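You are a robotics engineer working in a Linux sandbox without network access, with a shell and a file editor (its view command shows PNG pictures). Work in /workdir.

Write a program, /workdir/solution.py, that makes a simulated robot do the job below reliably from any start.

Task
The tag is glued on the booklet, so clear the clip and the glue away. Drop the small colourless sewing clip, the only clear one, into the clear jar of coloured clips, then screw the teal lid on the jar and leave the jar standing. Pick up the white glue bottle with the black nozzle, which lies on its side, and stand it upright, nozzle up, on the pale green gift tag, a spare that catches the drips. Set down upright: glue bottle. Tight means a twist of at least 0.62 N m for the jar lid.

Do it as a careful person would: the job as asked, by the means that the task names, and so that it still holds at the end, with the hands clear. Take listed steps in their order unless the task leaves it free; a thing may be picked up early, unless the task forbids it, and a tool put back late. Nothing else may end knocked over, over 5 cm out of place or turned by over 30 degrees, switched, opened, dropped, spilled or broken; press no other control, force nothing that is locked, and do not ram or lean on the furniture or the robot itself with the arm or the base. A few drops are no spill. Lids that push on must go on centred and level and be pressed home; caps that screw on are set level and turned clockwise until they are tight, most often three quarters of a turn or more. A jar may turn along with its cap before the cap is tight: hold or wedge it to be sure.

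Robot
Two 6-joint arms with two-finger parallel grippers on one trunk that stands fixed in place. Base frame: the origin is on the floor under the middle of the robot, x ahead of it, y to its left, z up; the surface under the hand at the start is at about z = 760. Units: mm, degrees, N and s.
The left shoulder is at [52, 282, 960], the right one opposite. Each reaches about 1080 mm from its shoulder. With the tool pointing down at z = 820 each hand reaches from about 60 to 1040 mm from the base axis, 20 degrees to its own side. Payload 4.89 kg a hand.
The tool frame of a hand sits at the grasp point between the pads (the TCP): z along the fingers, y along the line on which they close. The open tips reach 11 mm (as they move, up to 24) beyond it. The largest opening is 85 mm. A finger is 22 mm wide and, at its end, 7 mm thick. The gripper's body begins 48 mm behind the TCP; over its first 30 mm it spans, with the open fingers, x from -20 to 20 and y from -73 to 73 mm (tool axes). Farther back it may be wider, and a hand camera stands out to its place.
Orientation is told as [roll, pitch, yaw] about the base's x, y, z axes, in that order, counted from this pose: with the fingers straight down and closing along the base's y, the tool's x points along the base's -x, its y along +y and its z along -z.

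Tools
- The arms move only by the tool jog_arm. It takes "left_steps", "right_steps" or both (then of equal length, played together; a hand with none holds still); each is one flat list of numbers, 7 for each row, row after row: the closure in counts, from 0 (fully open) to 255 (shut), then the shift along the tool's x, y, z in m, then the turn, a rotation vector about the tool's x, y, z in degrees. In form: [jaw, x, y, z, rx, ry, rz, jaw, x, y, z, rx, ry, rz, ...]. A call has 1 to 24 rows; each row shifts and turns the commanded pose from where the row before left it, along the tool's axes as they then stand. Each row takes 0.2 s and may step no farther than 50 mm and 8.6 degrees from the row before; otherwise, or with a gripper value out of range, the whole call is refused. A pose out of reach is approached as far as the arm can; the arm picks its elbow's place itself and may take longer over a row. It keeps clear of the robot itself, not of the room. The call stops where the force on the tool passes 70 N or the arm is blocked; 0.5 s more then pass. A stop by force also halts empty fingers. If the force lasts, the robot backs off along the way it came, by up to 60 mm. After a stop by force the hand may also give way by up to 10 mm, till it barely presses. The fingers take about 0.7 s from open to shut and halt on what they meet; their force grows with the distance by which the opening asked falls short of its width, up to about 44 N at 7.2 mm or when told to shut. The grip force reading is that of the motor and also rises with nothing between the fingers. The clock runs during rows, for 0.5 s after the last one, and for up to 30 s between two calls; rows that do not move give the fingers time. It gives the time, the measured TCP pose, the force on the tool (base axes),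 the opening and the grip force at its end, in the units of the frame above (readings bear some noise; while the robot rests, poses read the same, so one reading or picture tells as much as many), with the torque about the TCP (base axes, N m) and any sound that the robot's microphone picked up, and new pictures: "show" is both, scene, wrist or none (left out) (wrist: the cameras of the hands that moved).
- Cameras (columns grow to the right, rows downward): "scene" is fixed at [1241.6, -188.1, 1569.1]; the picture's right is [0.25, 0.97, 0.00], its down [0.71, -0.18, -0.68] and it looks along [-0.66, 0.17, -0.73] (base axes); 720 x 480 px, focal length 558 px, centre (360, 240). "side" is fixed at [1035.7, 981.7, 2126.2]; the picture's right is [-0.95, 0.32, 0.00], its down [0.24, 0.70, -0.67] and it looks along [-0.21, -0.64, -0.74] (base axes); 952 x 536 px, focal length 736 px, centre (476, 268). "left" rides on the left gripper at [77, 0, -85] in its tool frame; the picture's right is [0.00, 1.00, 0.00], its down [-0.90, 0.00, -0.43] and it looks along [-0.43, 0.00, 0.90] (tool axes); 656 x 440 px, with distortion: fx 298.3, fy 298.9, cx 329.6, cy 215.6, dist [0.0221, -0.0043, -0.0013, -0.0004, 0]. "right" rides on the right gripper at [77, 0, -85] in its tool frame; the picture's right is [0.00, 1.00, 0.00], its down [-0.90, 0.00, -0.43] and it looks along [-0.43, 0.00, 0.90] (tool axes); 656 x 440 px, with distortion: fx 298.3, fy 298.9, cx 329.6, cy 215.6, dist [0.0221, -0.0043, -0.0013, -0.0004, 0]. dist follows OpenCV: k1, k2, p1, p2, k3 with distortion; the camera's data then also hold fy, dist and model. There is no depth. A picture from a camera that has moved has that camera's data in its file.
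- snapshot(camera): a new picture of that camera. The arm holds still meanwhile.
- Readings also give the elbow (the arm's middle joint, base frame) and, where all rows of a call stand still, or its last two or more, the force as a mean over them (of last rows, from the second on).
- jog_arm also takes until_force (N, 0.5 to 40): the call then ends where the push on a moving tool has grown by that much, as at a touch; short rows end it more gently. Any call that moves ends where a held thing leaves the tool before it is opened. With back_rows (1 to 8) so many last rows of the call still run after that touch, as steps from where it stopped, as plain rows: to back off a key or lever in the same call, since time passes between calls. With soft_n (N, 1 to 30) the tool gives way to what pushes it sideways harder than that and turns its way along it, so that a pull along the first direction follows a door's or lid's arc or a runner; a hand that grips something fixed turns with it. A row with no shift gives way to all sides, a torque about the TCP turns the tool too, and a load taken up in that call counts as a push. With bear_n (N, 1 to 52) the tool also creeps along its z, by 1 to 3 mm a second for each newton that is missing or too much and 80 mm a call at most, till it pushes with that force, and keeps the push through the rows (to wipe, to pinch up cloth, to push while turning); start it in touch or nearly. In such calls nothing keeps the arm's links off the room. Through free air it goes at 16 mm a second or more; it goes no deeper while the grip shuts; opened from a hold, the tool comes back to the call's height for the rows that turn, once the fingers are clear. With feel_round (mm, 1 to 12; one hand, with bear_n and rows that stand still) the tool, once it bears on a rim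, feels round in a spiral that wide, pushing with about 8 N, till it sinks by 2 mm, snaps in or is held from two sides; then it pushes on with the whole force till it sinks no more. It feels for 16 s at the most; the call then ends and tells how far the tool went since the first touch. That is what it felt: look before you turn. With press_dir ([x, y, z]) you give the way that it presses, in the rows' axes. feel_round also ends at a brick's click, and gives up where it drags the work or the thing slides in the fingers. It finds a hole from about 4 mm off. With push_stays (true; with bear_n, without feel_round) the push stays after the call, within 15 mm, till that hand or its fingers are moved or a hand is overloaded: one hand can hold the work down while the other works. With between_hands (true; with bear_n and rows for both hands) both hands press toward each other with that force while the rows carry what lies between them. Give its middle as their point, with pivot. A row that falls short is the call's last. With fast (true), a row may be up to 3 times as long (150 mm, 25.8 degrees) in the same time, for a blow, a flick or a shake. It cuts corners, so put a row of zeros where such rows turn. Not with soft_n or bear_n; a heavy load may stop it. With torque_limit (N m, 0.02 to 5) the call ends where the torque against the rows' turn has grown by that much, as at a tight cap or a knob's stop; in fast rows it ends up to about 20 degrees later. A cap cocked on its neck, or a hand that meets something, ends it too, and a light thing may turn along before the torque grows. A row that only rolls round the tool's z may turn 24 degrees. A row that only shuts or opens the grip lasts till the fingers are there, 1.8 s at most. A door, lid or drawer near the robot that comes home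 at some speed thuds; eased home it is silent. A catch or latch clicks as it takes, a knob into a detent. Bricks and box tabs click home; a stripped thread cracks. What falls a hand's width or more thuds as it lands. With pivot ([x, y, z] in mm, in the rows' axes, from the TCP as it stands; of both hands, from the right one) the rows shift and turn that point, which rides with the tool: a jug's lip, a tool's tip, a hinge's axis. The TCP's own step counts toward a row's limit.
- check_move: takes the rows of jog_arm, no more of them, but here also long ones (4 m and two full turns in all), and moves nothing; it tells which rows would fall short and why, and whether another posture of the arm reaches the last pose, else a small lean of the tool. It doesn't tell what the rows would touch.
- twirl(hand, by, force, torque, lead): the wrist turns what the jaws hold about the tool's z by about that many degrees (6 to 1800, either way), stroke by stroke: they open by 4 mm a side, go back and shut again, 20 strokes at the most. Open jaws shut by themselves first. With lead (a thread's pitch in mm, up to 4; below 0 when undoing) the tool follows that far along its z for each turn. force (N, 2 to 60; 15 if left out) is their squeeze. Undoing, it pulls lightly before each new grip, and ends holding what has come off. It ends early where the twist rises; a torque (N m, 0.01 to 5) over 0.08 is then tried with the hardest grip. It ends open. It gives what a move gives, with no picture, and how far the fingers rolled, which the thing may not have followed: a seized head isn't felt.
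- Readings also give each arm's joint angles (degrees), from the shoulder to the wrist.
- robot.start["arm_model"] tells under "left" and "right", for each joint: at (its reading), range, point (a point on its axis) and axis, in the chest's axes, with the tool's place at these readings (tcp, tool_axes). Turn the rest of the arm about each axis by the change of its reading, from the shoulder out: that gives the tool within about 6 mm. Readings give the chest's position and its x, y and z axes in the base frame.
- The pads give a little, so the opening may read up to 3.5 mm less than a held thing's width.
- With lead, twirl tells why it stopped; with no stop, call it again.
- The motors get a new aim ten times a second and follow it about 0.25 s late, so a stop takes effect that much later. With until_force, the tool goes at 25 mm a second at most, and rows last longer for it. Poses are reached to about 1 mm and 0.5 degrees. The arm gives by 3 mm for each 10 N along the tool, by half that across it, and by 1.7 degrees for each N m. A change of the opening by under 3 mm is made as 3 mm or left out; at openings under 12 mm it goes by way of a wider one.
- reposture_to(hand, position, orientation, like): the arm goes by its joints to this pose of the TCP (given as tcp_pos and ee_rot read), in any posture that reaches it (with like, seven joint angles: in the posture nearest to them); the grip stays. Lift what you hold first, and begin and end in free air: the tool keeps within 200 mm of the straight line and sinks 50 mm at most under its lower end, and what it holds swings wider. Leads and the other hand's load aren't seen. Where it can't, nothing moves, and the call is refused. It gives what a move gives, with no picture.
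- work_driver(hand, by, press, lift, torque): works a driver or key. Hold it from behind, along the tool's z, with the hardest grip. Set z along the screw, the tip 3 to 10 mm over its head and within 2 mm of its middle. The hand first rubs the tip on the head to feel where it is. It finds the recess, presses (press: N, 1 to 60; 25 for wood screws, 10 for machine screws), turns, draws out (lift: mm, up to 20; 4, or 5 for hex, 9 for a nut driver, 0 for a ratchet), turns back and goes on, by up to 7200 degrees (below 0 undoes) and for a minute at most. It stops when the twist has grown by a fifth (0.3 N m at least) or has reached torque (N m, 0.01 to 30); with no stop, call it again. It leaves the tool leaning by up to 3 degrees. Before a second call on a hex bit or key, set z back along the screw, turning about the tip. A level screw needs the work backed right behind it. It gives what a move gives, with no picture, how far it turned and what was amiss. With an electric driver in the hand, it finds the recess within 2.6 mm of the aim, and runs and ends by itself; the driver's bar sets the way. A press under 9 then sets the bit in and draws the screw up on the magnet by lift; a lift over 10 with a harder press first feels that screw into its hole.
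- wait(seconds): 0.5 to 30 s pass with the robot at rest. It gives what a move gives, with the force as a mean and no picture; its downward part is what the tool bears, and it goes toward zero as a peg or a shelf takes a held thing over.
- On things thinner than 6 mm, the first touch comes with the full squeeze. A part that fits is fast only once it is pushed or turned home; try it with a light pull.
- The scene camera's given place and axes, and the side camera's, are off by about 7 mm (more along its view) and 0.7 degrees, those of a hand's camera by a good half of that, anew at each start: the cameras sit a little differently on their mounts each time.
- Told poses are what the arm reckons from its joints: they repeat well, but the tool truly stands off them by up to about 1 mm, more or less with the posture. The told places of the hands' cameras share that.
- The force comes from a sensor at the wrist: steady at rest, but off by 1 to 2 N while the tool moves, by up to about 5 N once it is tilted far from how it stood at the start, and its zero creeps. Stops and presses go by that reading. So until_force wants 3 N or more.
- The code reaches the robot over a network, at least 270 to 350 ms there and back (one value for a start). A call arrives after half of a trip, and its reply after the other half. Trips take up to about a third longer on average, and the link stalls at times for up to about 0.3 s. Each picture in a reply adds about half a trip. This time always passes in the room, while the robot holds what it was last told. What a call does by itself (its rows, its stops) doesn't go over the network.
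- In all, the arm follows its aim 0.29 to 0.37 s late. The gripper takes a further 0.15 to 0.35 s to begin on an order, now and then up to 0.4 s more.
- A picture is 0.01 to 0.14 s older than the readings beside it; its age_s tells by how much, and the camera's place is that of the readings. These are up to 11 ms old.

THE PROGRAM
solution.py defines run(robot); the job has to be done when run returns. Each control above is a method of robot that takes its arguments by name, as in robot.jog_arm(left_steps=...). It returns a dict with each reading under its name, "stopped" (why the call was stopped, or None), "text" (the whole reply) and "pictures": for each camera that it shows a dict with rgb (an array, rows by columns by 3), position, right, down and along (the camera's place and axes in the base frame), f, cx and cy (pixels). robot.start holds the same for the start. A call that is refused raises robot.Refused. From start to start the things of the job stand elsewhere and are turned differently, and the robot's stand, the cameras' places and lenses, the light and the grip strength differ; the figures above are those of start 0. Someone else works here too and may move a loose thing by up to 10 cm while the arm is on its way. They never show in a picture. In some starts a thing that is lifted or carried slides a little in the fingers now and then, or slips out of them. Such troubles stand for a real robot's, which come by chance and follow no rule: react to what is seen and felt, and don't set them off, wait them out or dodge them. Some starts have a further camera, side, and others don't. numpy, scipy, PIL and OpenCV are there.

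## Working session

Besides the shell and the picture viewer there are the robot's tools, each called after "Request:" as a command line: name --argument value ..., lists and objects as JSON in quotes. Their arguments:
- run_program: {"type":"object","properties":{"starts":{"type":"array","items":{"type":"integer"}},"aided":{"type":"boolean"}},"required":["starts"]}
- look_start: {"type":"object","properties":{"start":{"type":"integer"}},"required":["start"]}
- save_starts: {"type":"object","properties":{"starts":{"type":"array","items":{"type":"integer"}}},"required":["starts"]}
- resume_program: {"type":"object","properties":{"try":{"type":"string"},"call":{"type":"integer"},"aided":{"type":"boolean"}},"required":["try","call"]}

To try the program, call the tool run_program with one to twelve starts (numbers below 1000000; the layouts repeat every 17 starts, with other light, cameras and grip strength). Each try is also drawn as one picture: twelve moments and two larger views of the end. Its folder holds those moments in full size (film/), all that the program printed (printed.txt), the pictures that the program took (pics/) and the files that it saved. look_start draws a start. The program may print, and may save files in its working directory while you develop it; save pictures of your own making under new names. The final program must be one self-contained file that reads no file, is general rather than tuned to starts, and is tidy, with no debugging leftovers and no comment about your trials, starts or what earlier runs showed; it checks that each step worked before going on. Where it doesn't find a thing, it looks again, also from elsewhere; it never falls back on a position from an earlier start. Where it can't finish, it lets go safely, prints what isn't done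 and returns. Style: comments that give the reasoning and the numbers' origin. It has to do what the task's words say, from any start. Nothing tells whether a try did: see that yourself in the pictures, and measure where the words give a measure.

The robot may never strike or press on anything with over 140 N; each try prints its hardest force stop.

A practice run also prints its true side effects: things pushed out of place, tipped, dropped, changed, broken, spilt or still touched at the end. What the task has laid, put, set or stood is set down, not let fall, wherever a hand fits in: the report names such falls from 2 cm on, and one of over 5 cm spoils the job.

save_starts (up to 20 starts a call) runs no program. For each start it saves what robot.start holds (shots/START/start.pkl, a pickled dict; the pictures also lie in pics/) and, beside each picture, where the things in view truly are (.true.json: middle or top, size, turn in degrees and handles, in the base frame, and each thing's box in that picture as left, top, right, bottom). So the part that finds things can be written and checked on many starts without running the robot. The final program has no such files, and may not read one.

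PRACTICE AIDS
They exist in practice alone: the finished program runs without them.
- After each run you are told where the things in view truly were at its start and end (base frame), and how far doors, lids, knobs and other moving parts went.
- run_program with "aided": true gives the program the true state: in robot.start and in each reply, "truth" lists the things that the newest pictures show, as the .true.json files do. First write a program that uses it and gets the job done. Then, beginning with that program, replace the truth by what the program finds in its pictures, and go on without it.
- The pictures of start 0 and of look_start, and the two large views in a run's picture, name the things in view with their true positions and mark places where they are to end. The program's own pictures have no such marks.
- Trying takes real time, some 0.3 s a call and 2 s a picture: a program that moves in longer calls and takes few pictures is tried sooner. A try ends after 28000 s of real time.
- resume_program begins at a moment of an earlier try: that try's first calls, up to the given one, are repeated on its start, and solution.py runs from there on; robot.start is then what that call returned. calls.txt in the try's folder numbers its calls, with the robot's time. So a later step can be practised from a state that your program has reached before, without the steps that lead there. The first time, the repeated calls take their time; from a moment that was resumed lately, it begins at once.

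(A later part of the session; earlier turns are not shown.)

View /workdir/view/scene0.png

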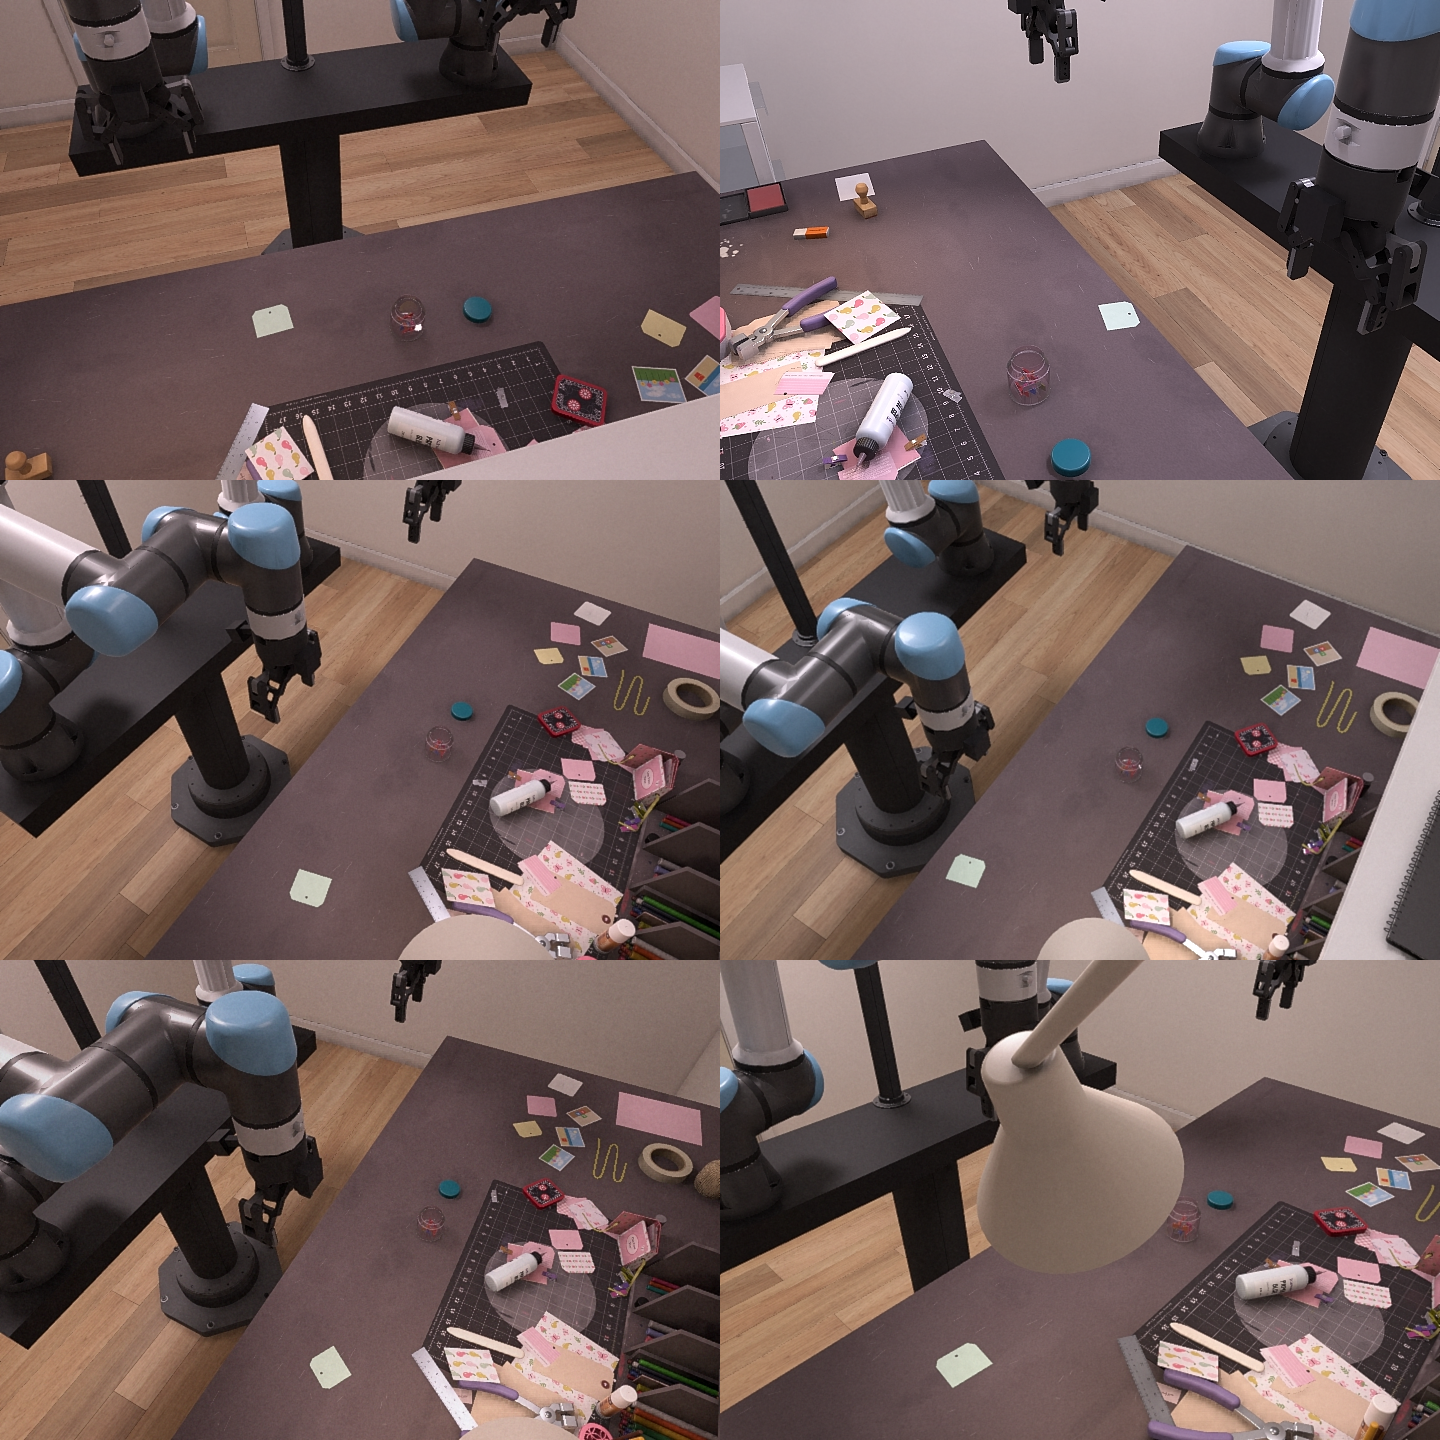

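View /workdir/view/scene1.png

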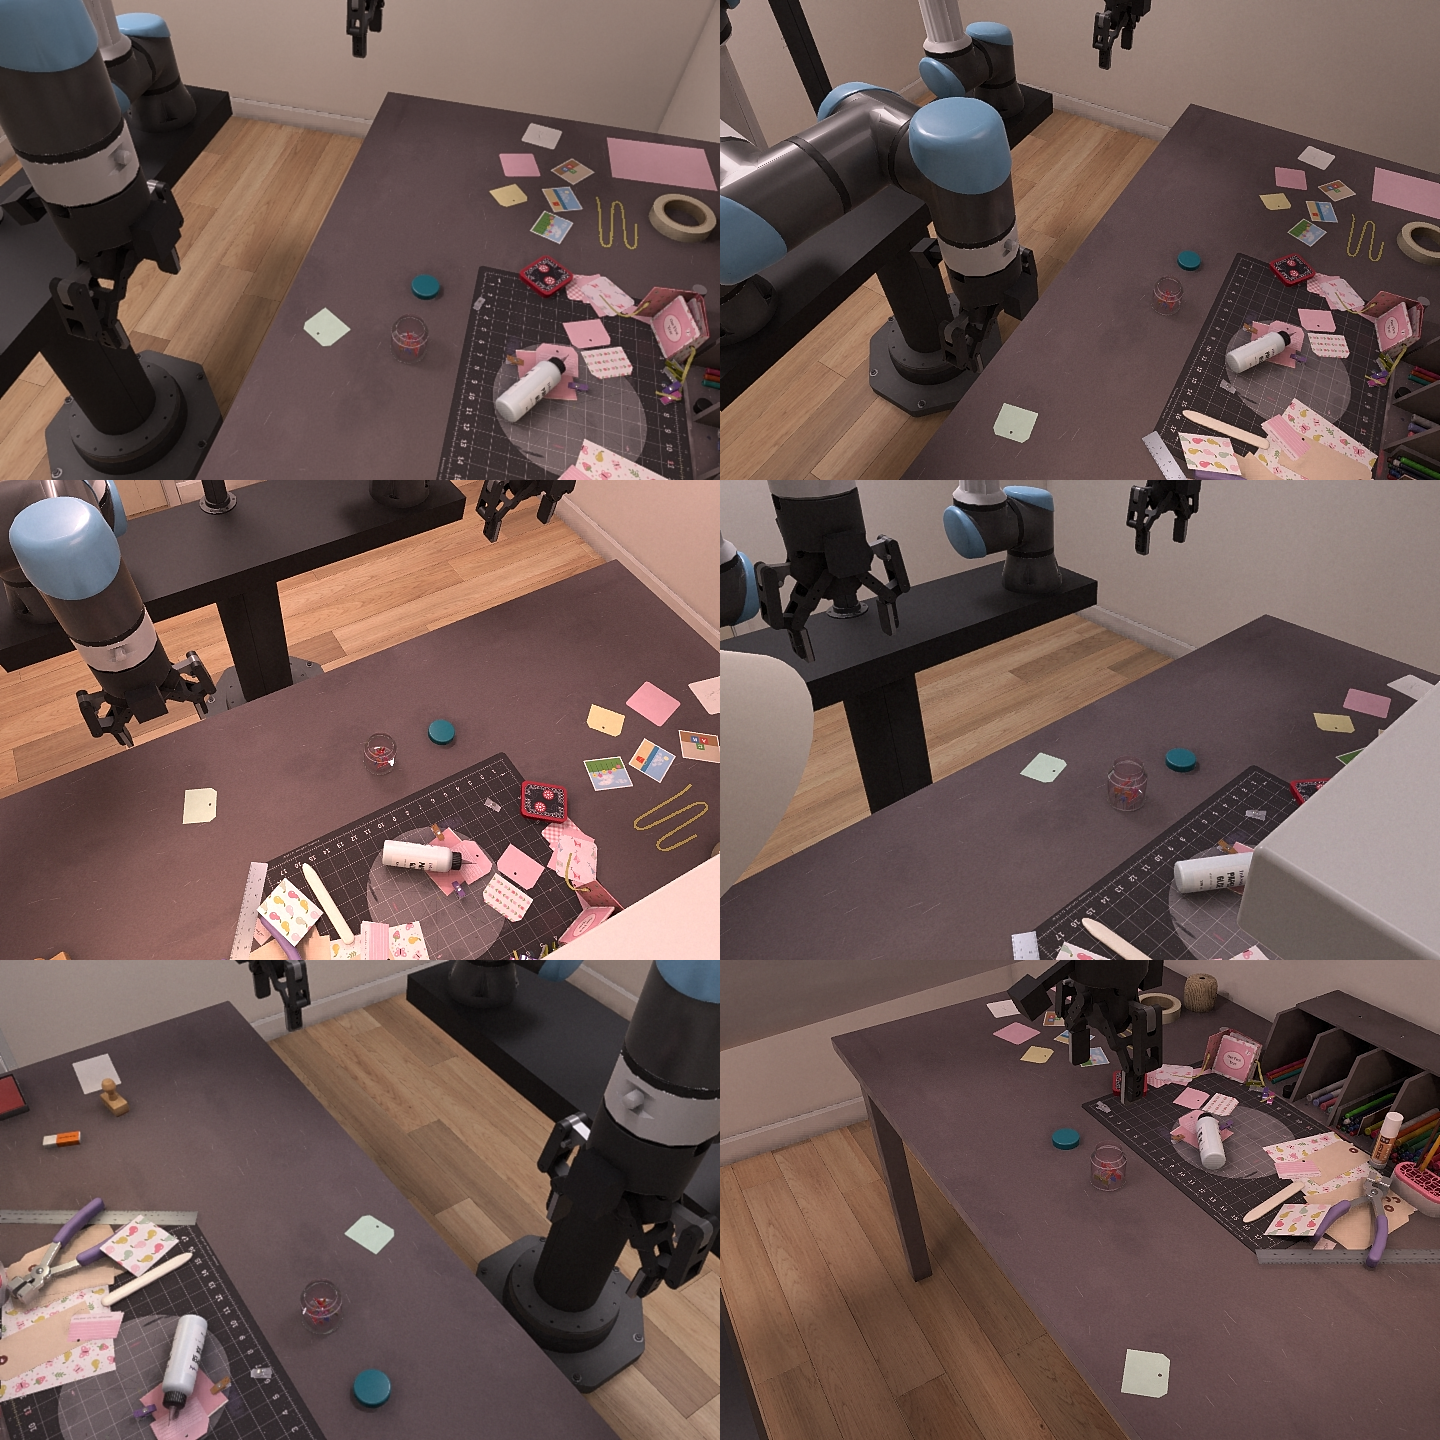

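View /workdir/view/scene2.png

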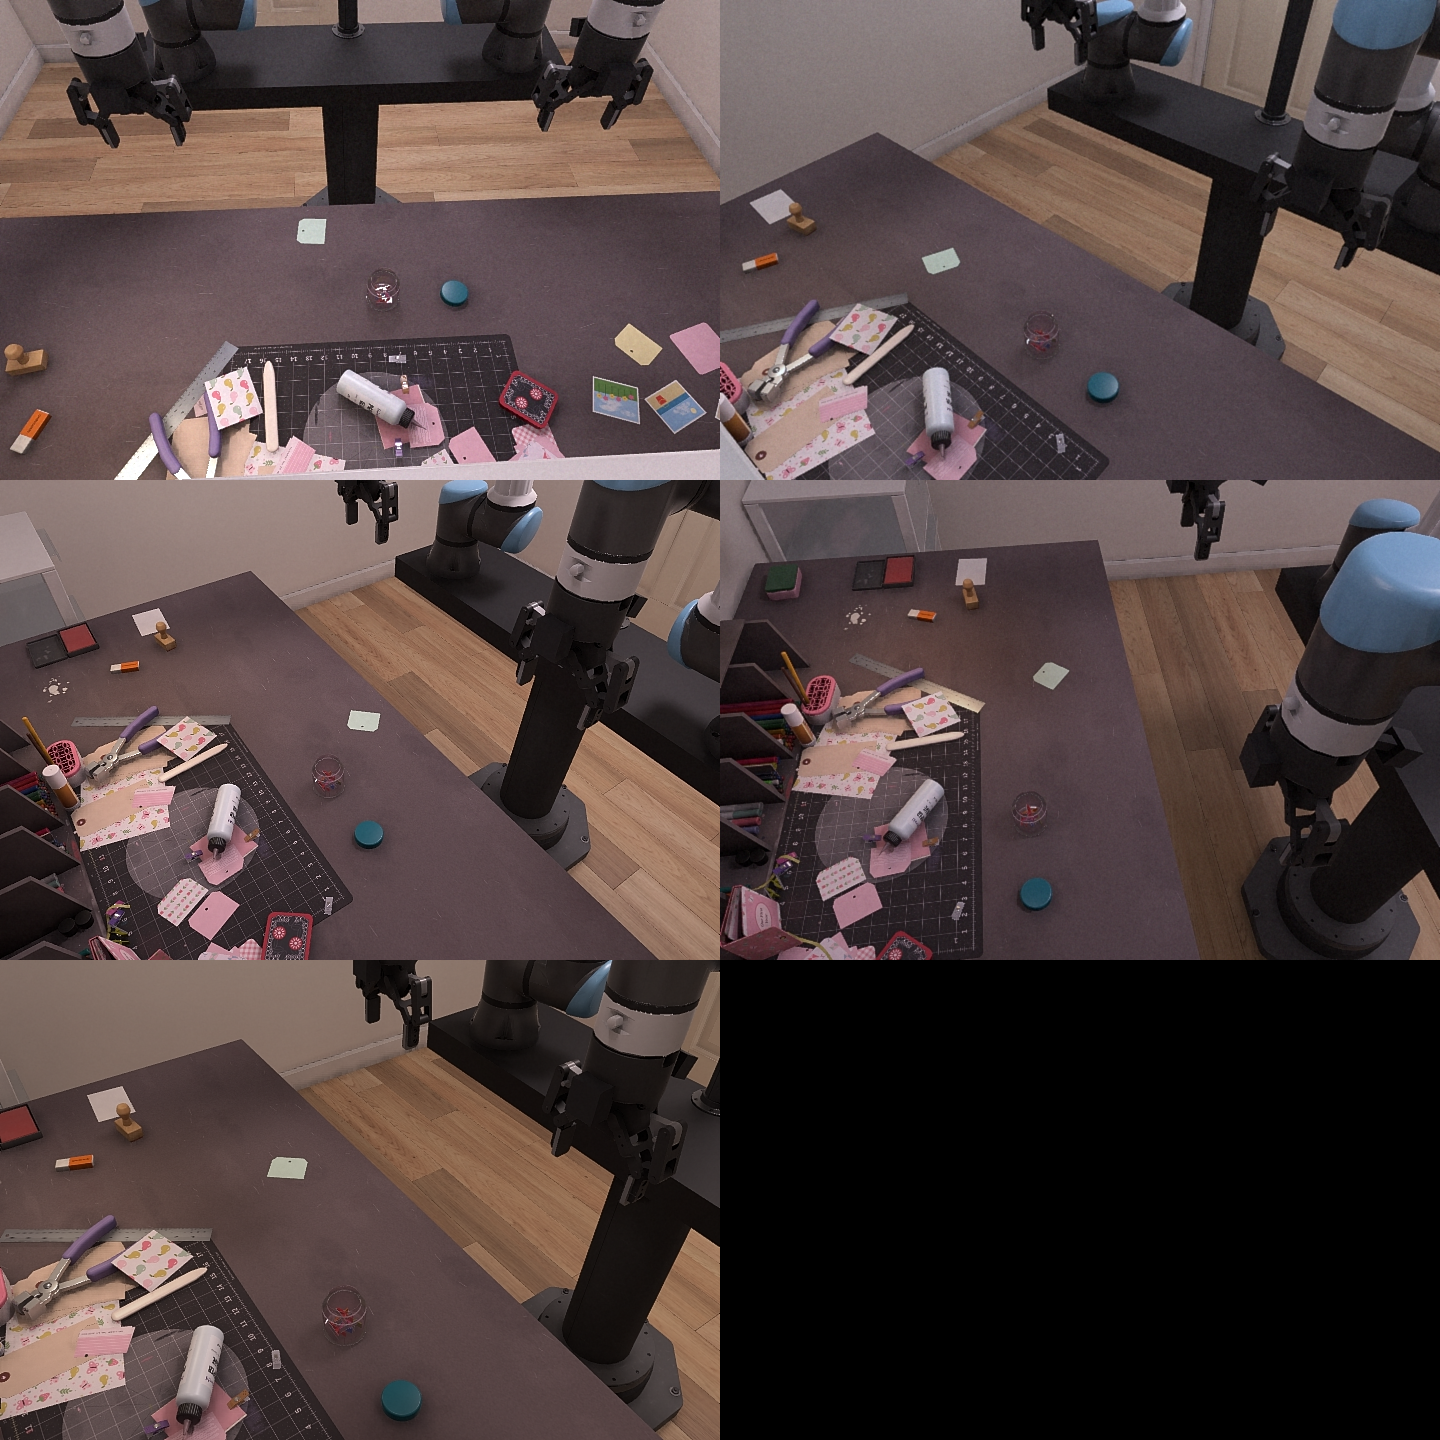

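View /workdir/view/left0.png

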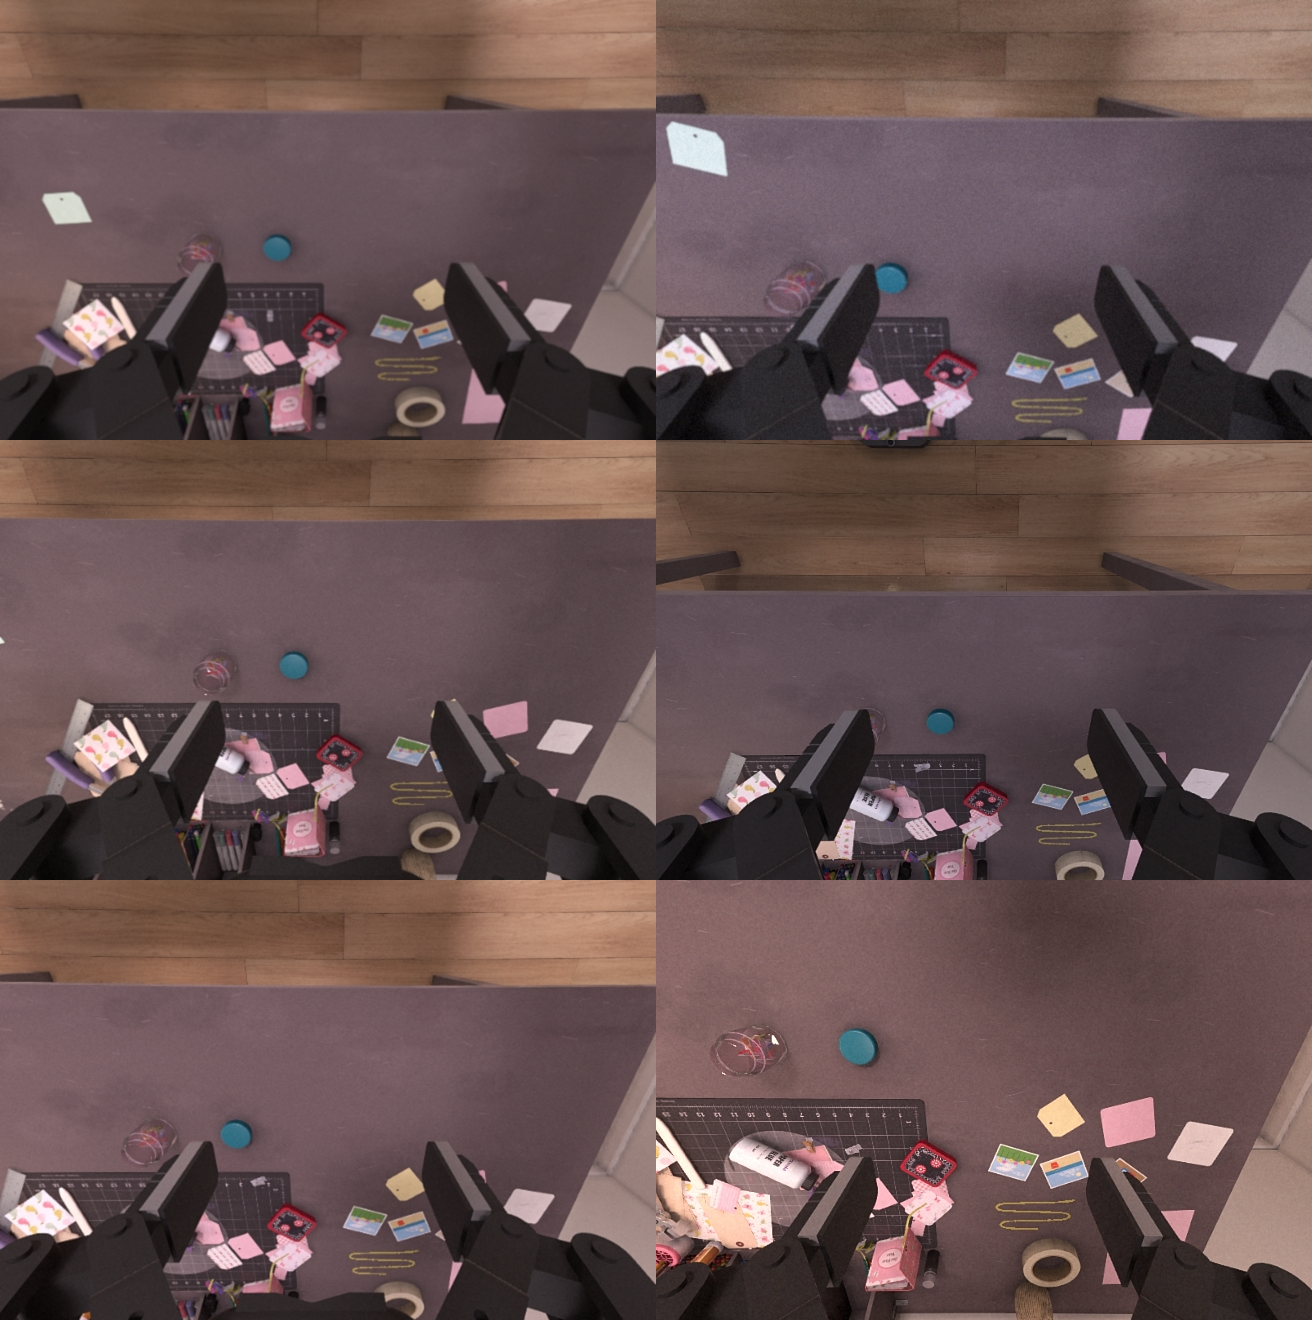

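View /workdir/view/right1.png

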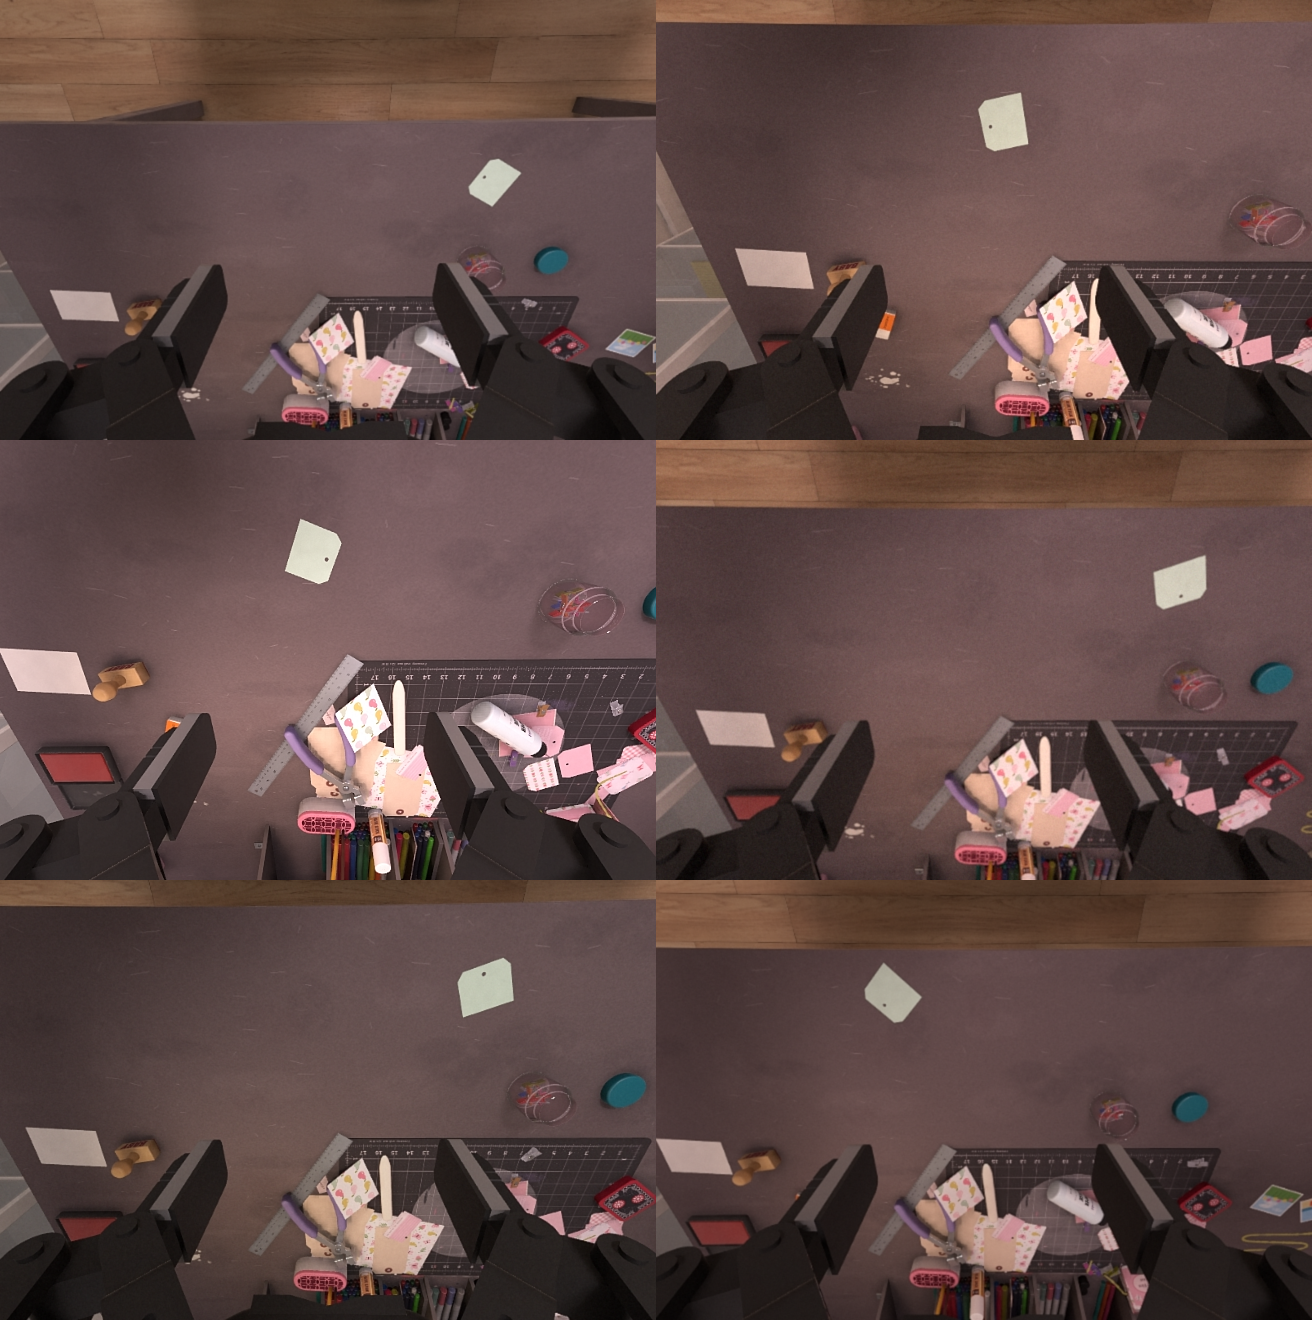

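```bash
cd /workdir; python3 -c "
import pickle,json,glob
import numpy as np
np.set_printoptions(suppress=True,precision=3)
for s in range(17):
    d=pickle.load(open(f'shots/{s}/start.pkl','rb'))
    p=d['pictures']
    print(s,p['side']['position'],p['side']['along'],p['side']['f'],p['side']['rgb'].shape, p['left']['dist'],p['left']['cx'],p['left']['fy'])
from PIL import Image
ims=[Image.open(f'shots/{s}/pics/000_side.png') for s in [1,2,5,9,11,13]]
W=max(i.width for i in ims);H=max(i.height for i in ims)
M=Image.new('RGB',(W*2,H*3))
for i,im in enumerate(ims): M.paste(im,((i%2)*W,(i//2)*H))
M.save(f'view/side.png')
"
```

```text
0 [1035.7  981.7 2126.2] [-0.215 -0.638 -0.739] 736.3 (536, 952, 3) [ 0.022 -0.004 -0.001 -0.     0.   ] 329.6 298.9
1 [1229.5  -22.3 1567.2] [-0.605  0.034 -0.795] 550.2 (536, 952, 3) [ 0.022 -0.004 -0.001 -0.     0.   ] 329.6 298.9
2 [ 932.   415.3 1604.5] [-0.316 -0.541 -0.779] 664.8 (536, 952, 3) [ 0.022 -0.004 -0.001 -0.     0.   ] 329.6 298.9
3 [ 970.8  412.5 1669.5] [-0.405 -0.408 -0.818] 597.7 (536, 952, 3) [ 0.022 -0.004 -0.001 -0.     0.   ] 329.6 298.9
4 [ 796.   534.  1611.3] [-0.125 -0.619 -0.776] 648.3 (536, 952, 3) [ 0.022 -0.004 -0.001 -0.     0.   ] 329.6 298.9
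5 [1061.5  595.6 1514.3] [-0.454 -0.597 -0.662] 682.8 (536, 952, 3) [ 0.022 -0.004 -0.001 -0.     0.   ] 329.6 298.9
6 [1253.  -63. 1548.] [-0.651  0.072 -0.755] 640.1 (536, 952, 3) [ 0.022 -0.004 -0.001 -0.     0.   ] 329.6 298.9
7 [ 704.4  524.4 1584.8] [-0.032 -0.668 -0.743] 735.9 (536, 952, 3) [ 0.022 -0.004 -0.001 -0.     0.   ] 329.6 298.9
8 [ 881.3  416.6 1643.3] [-0.255 -0.498 -0.828] 615.4 (536, 952, 3) [ 0.022 -0.004 -0.001 -0.     0.   ] 329.6 298.9
9 [1150.7  472.  1416.9] [-0.56  -0.535 -0.633] 636.8 (536, 952, 3) [ 0.022 -0.004 -0.001 -0.     0.   ] 329.6 298.9
10 [ 802.9 -435.9 1578.8] [-0.06   0.626 -0.777] 736.3 (536, 952, 3) [ 0.022 -0.004 -0.001 -0.     0.   ] 329.6 298.9
11 [1069.9  531.  1453.8] [-0.438 -0.609 -0.661] 606.6 (536, 952, 3) [ 0.022 -0.004 -0.001 -0.     0.   ] 329.6 298.9
12 [1018.1  706.7 1817.8] [-0.27  -0.631 -0.728] 736.3 (536, 952, 3) [ 0.022 -0.004 -0.001 -0.     0.   ] 329.6 298.9
13 [1245.4 -400.8 1520.9] [-0.578  0.407 -0.707] 627.9 (536, 952, 3) [ 0.022 -0.004 -0.001 -0.     0.   ] 329.6 298.9
14 [1170.2 -725.9 1674.6] [-0.42   0.651 -0.632] 736.3 (536, 952, 3) [ 0.022 -0.004 -0.001 -0.     0.   ] 329.6 298.9
15 [1152.8 -435.1 1606.9] [-0.507  0.43  -0.747] 586.2 (536, 952, 3) [ 0.022 -0.004 -0.001 -0.     0.   ] 329.6 298.9
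16 [ 883.  -698.3 1472.4] [-0.301  0.679 -0.67 ] 651.5 (536, 952, 3) [ 0.022 -0.004 -0.001 -0.     0.   ] 329.6 298.9
```

View /workdir/view/side.png

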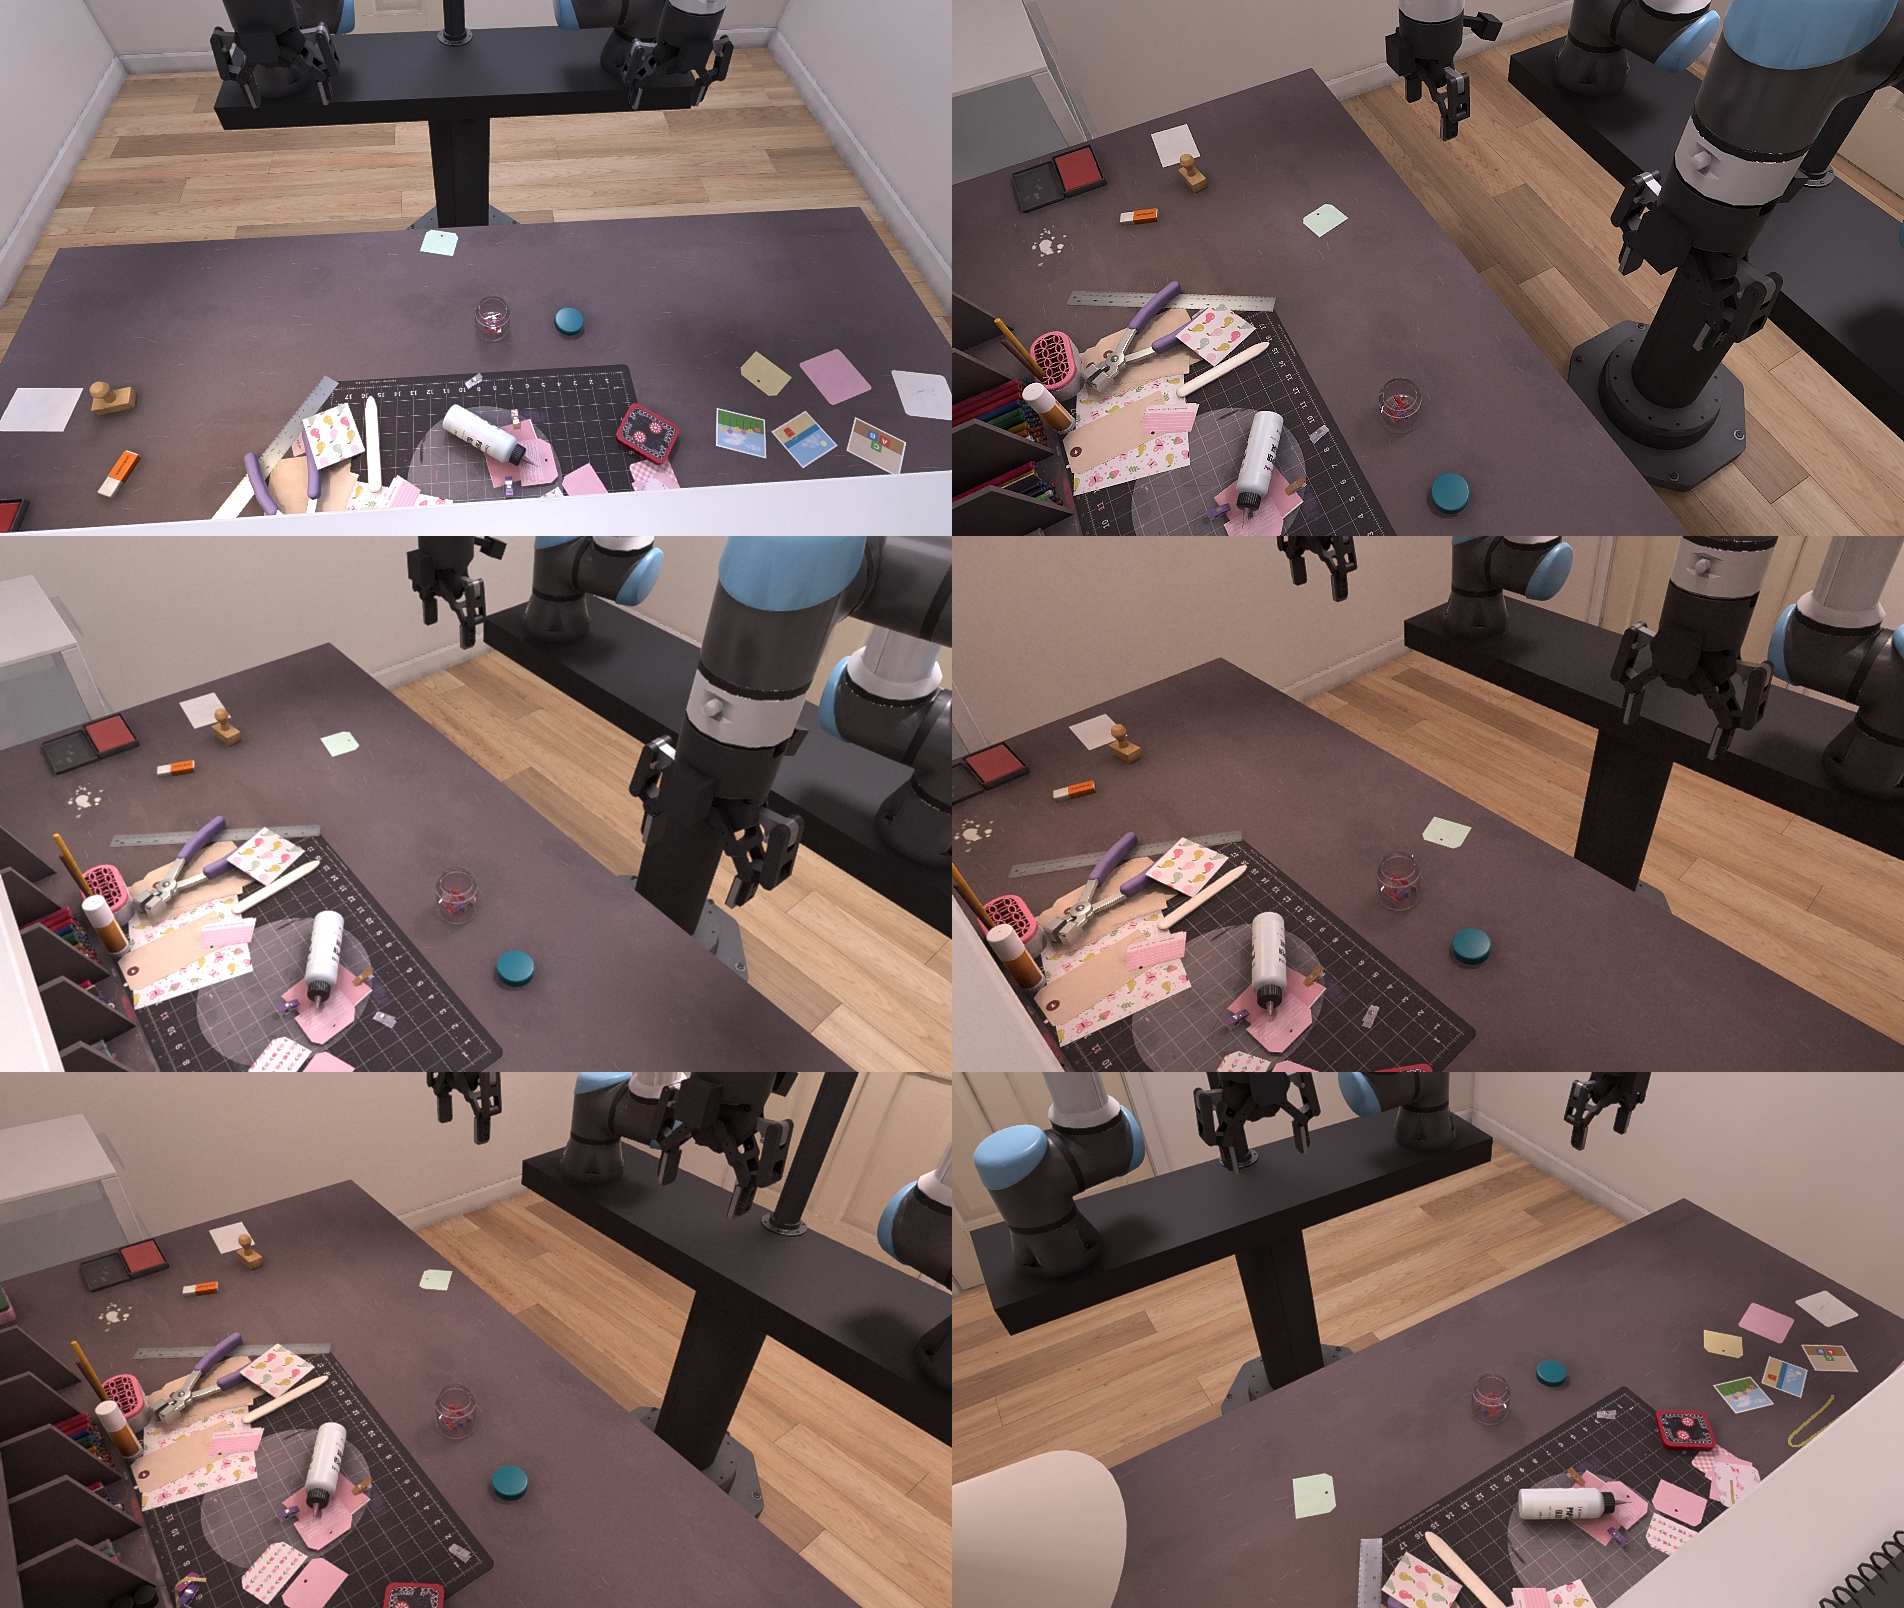

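```bash
mkdir -p /workdir/dev && cd /workdir/dev && cat > kin.py <<'EOF'
import numpy as np, pickle
from scipy.spatial.transform import Rotation as Rot
np.set_printoptions(suppress=True,precision=2,linewidth=160)
class Kin:
    def __init__(s,start,side):
        m=start['arm_model'][side]
        C=np.array(start['chest axes']).T; c=np.array(start['chest position'])
        idx=[i for i in range(7) if np.linalg.norm(m['axis'][i])>0.5]
        s.idx=idx
        s.at=np.array(m['at'])[idx]; s.rng=np.array(m['range'])[idx]
        s.pt=np.array(m['point'])[idx]@C.T+c
        s.ax=np.array(m['axis'])[idx]@C.T
        s.ax/=np.linalg.norm(s.ax,axis=1)[:,None]
        s.p0=C@np.array(m['tcp'])+c
        s.R0=Rot.from_matrix(C@np.array(m['tool_axes']).T).as_matrix()
    def fk(s,q):
        R=np.eye(3);t=np.zeros(3);P=[];A=[]
        for i in range(6):
            P.append(R@s.pt[i]+t);A.append(R@s.ax[i])
            r=Rot.from_rotvec(s.ax[i]*np.radians(q[i]-s.at[i])).as_matrix()
            t=t+R@(s.pt[i]-r@s.pt[i]);R=R@r
        return R@s.p0+t,R@s.R0,np.array(P),np.array(A)
    def ik(s,p,R,q,it=60):
        q=np.array(q,float)
        for _ in range(it):
            pp,RR,P,A=s.fk(q)
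            e=np.r_[p-pp,300*Rot.from_matrix(R@RR.T).as_rotvec()]
            if np.linalg.norm(e)<0.05: return q,True
            J=np.vstack([np.cross(A,pp-P).T,300*A.T])
            d=np.linalg.solve(J.T@J+25*np.eye(6),J.T@e)
            d*=min(1,0.3/np.abs(d).max())
            q=np.clip(q+np.degrees(d),s.rng[:,0],s.rng[:,1])
        return q,False
def load(n): return pickle.load(open(f'/workdir/shots/{n}/start.pkl','rb'))
def frame(z,x):
    z=np.array(z,float);z/=np.linalg.norm(z);x=np.array(x,float);x=x-z*(x@z);x/=np.linalg.norm(x)
    return np.column_stack([x,np.cross(z,x),z])
EOF
cat > t1.py <<'EOF'
from kin import *
st=load(0);K={s:Kin(st,s) for s in('left','right')}
a=np.array([np.cos(np.radians(56)),np.sin(np.radians(56)),0]);n=np.array([a[1],-a[0],0]);dn=np.array([0,0,-1.])
for B in [(951,14),(1001,14),(951,-36),(901,14)]:
  for side in K:
    print(B,side)
    for pitch in (30,15,0,-15,-30,-45):
        row=[]
        for roll in (-20,-10,0,5,10,15,20,25,30,35,40):
            z=np.cos(np.radians(pitch))*(dn*np.cos(np.radians(roll))+n*np.sin(np.radians(roll)))-a*np.sin(np.radians(pitch))
            R=frame(z,a)
            p=np.array([*B,782.])-a*10-z*10
            k=K[side];best=None
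            for q6 in(-120,0,120):
                q0=k.at.copy();q0[5]=q6;q0[0]=20;q0[1]=45;q0[2]=60
                q,ok=k.ik(p,R,q0)
                if ok: best=q;break
            row.append('%4.0f'%best[2] if best is not None else '   .')
        print('  pitch',pitch,'\t',*row)
EOF
python3 t1.py
```

```text
(951, 14) left
  pitch 30 	    .    .    .    .    .    .    .   17   28   35   39
  pitch 15 	    .    .    .    .    .    .   22   33   40   45   49
  pitch 0 	    .    .    .    .    .   18   30   39   45   50   53
  pitch -15 	    .    .    .    .    .   22   32   40   45   50   53
  pitch -30 	    .    .    .    .    .   19   29   36   41   45   48
  pitch -45 	    .    .    .    .    .    .   18   25   30   33   35
(951, 14) right
  pitch 30 	    .    .    .    .    .    .    .    .    .    .    .
  pitch 15 	    .    .    .    .    .    .    .    .    .    .    .
  pitch 0 	    .    .    .    .    .    .    .    .    .   10   15
  pitch -15 	    .    .    .   15   23   29   33   36   39   40   41
  pitch -30 	   13   28   38   41   44   47   49   50   52   53   53
  pitch -45 	   39   44   49   51   53   54   56   57   57   58   58
(1001, 14) left
  pitch 30 	    .    .    .    .    .    .    .    .    .    .    .
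  pitch 15 	    .    .    .    .    .    .    .    .    5   22   29
  pitch 0 	    .    .    .    .    .    .    .    .   22   31   36
  pitch -15 	    .    .    .    .    .    .    .   11   24   32   37
  pitch -30 	    .    .    .    .    .    .    .    .   16   24   29
  pitch -45 	    .    .    .    .    .    .    .    .    .    .    .
(1001, 14) right
  pitch 30 	    .    .    .    .    .    .    .    .    .    .    .
  pitch 15 	    .    .    .    .    .    .    .    .    .    .    .
  pitch 0 	    .    .    .    .    .    .    .    .    .    .    .
  pitch -15 	    .    .    .    .    .    .    .    .    7   14   17
  pitch -30 	    .    .    .   13   21   26   30   32   35   36   37
  pitch -45 	    .   20   29   33   35   38   40   41   42   43   43
(951, -36) left
  pitch 30 	    .    .    .    .    .    .    .    .   16   26   32
  pitch 15 	    .    .    .    .    .    .    .   21   31   37   42
  pitch 0 	    .    .    .    .    .    .   15   28   36   42   46
  pitch -15 	    .    .    .    .    .    .   16   28   35   41   45
  pitch -30 	    .    .    .    .    .    .    .   20   28   34   37
  pitch -45 	    .    .    .    .    .    .    .    .    .   14   19
(951, -36) right
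  pitch 30 	    .    .    .    .    .    .    .    .    .    .    .
  pitch 15 	    .    .    .    .    .    .    .    .    .    .    .
  pitch 0 	    .    .    .    .    .    .   14   22   27   31   33
  pitch -15 	    .    .   23   30   35   39   43   46   48   49   50
  pitch -30 	   25   37   45   48   51   53   55   57   59   59   60
  pitch -45 	   45   50   55   57   59   60   61   62   63   63   64
(901, 14) left
  pitch 30 	    .    .    .    .   12   27   37   43   49   53   56
  pitch 15 	    .    .    .    7   27   37   45   51   56   60   63
  pitch 0 	    .    .    .   21   34   42   49   55   60   63   66
  pitch -15 	    .    .    .   25   36   44   50   55   60   63   66
  pitch -30 	    .    .    7   25   35   42   47   52   56   59   61
  pitch -45 	    .    .    4   22   30   36   41   45   47   50   51
(901, 14) right
  pitch 30 	    .    .    .    .    .    .    .    .    .    .    .
  pitch 15 	    .    .    .    .    .    .    .    .    .    .    .
  pitch 0 	    .    .    .    .   15   23   28   33   36   38   40
  pitch -15 	    .   26   37   41   45   48   50   53   54   55   56
  pitch -30 	   42   49   54   57   59   61   62   64   65   65   65
  pitch -45 	   56   60   63   65   66   67   68   69   69   70   70
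```

```bash
cd /workdir; python3 -c "
from PIL import Image
a=Image.open('shots/2/pics/000_side.png').crop((600,0,900,400)).resize((750,1000),Image.LANCZOS)
b=Image.open('shots/0/pics/000_side.png').crop((420,0,720,400)).resize((750,1000),Image.LANCZOS)
M=Image.new('RGB',(1500,1000));M.paste(a,(0,0));M.paste(b,(750,0))
import numpy as np
M=Image.fromarray((255*(np.array(M)/255.)**0.6).astype('uint8'));M.save('view/a.png')
"
```

```text
(no output)
```

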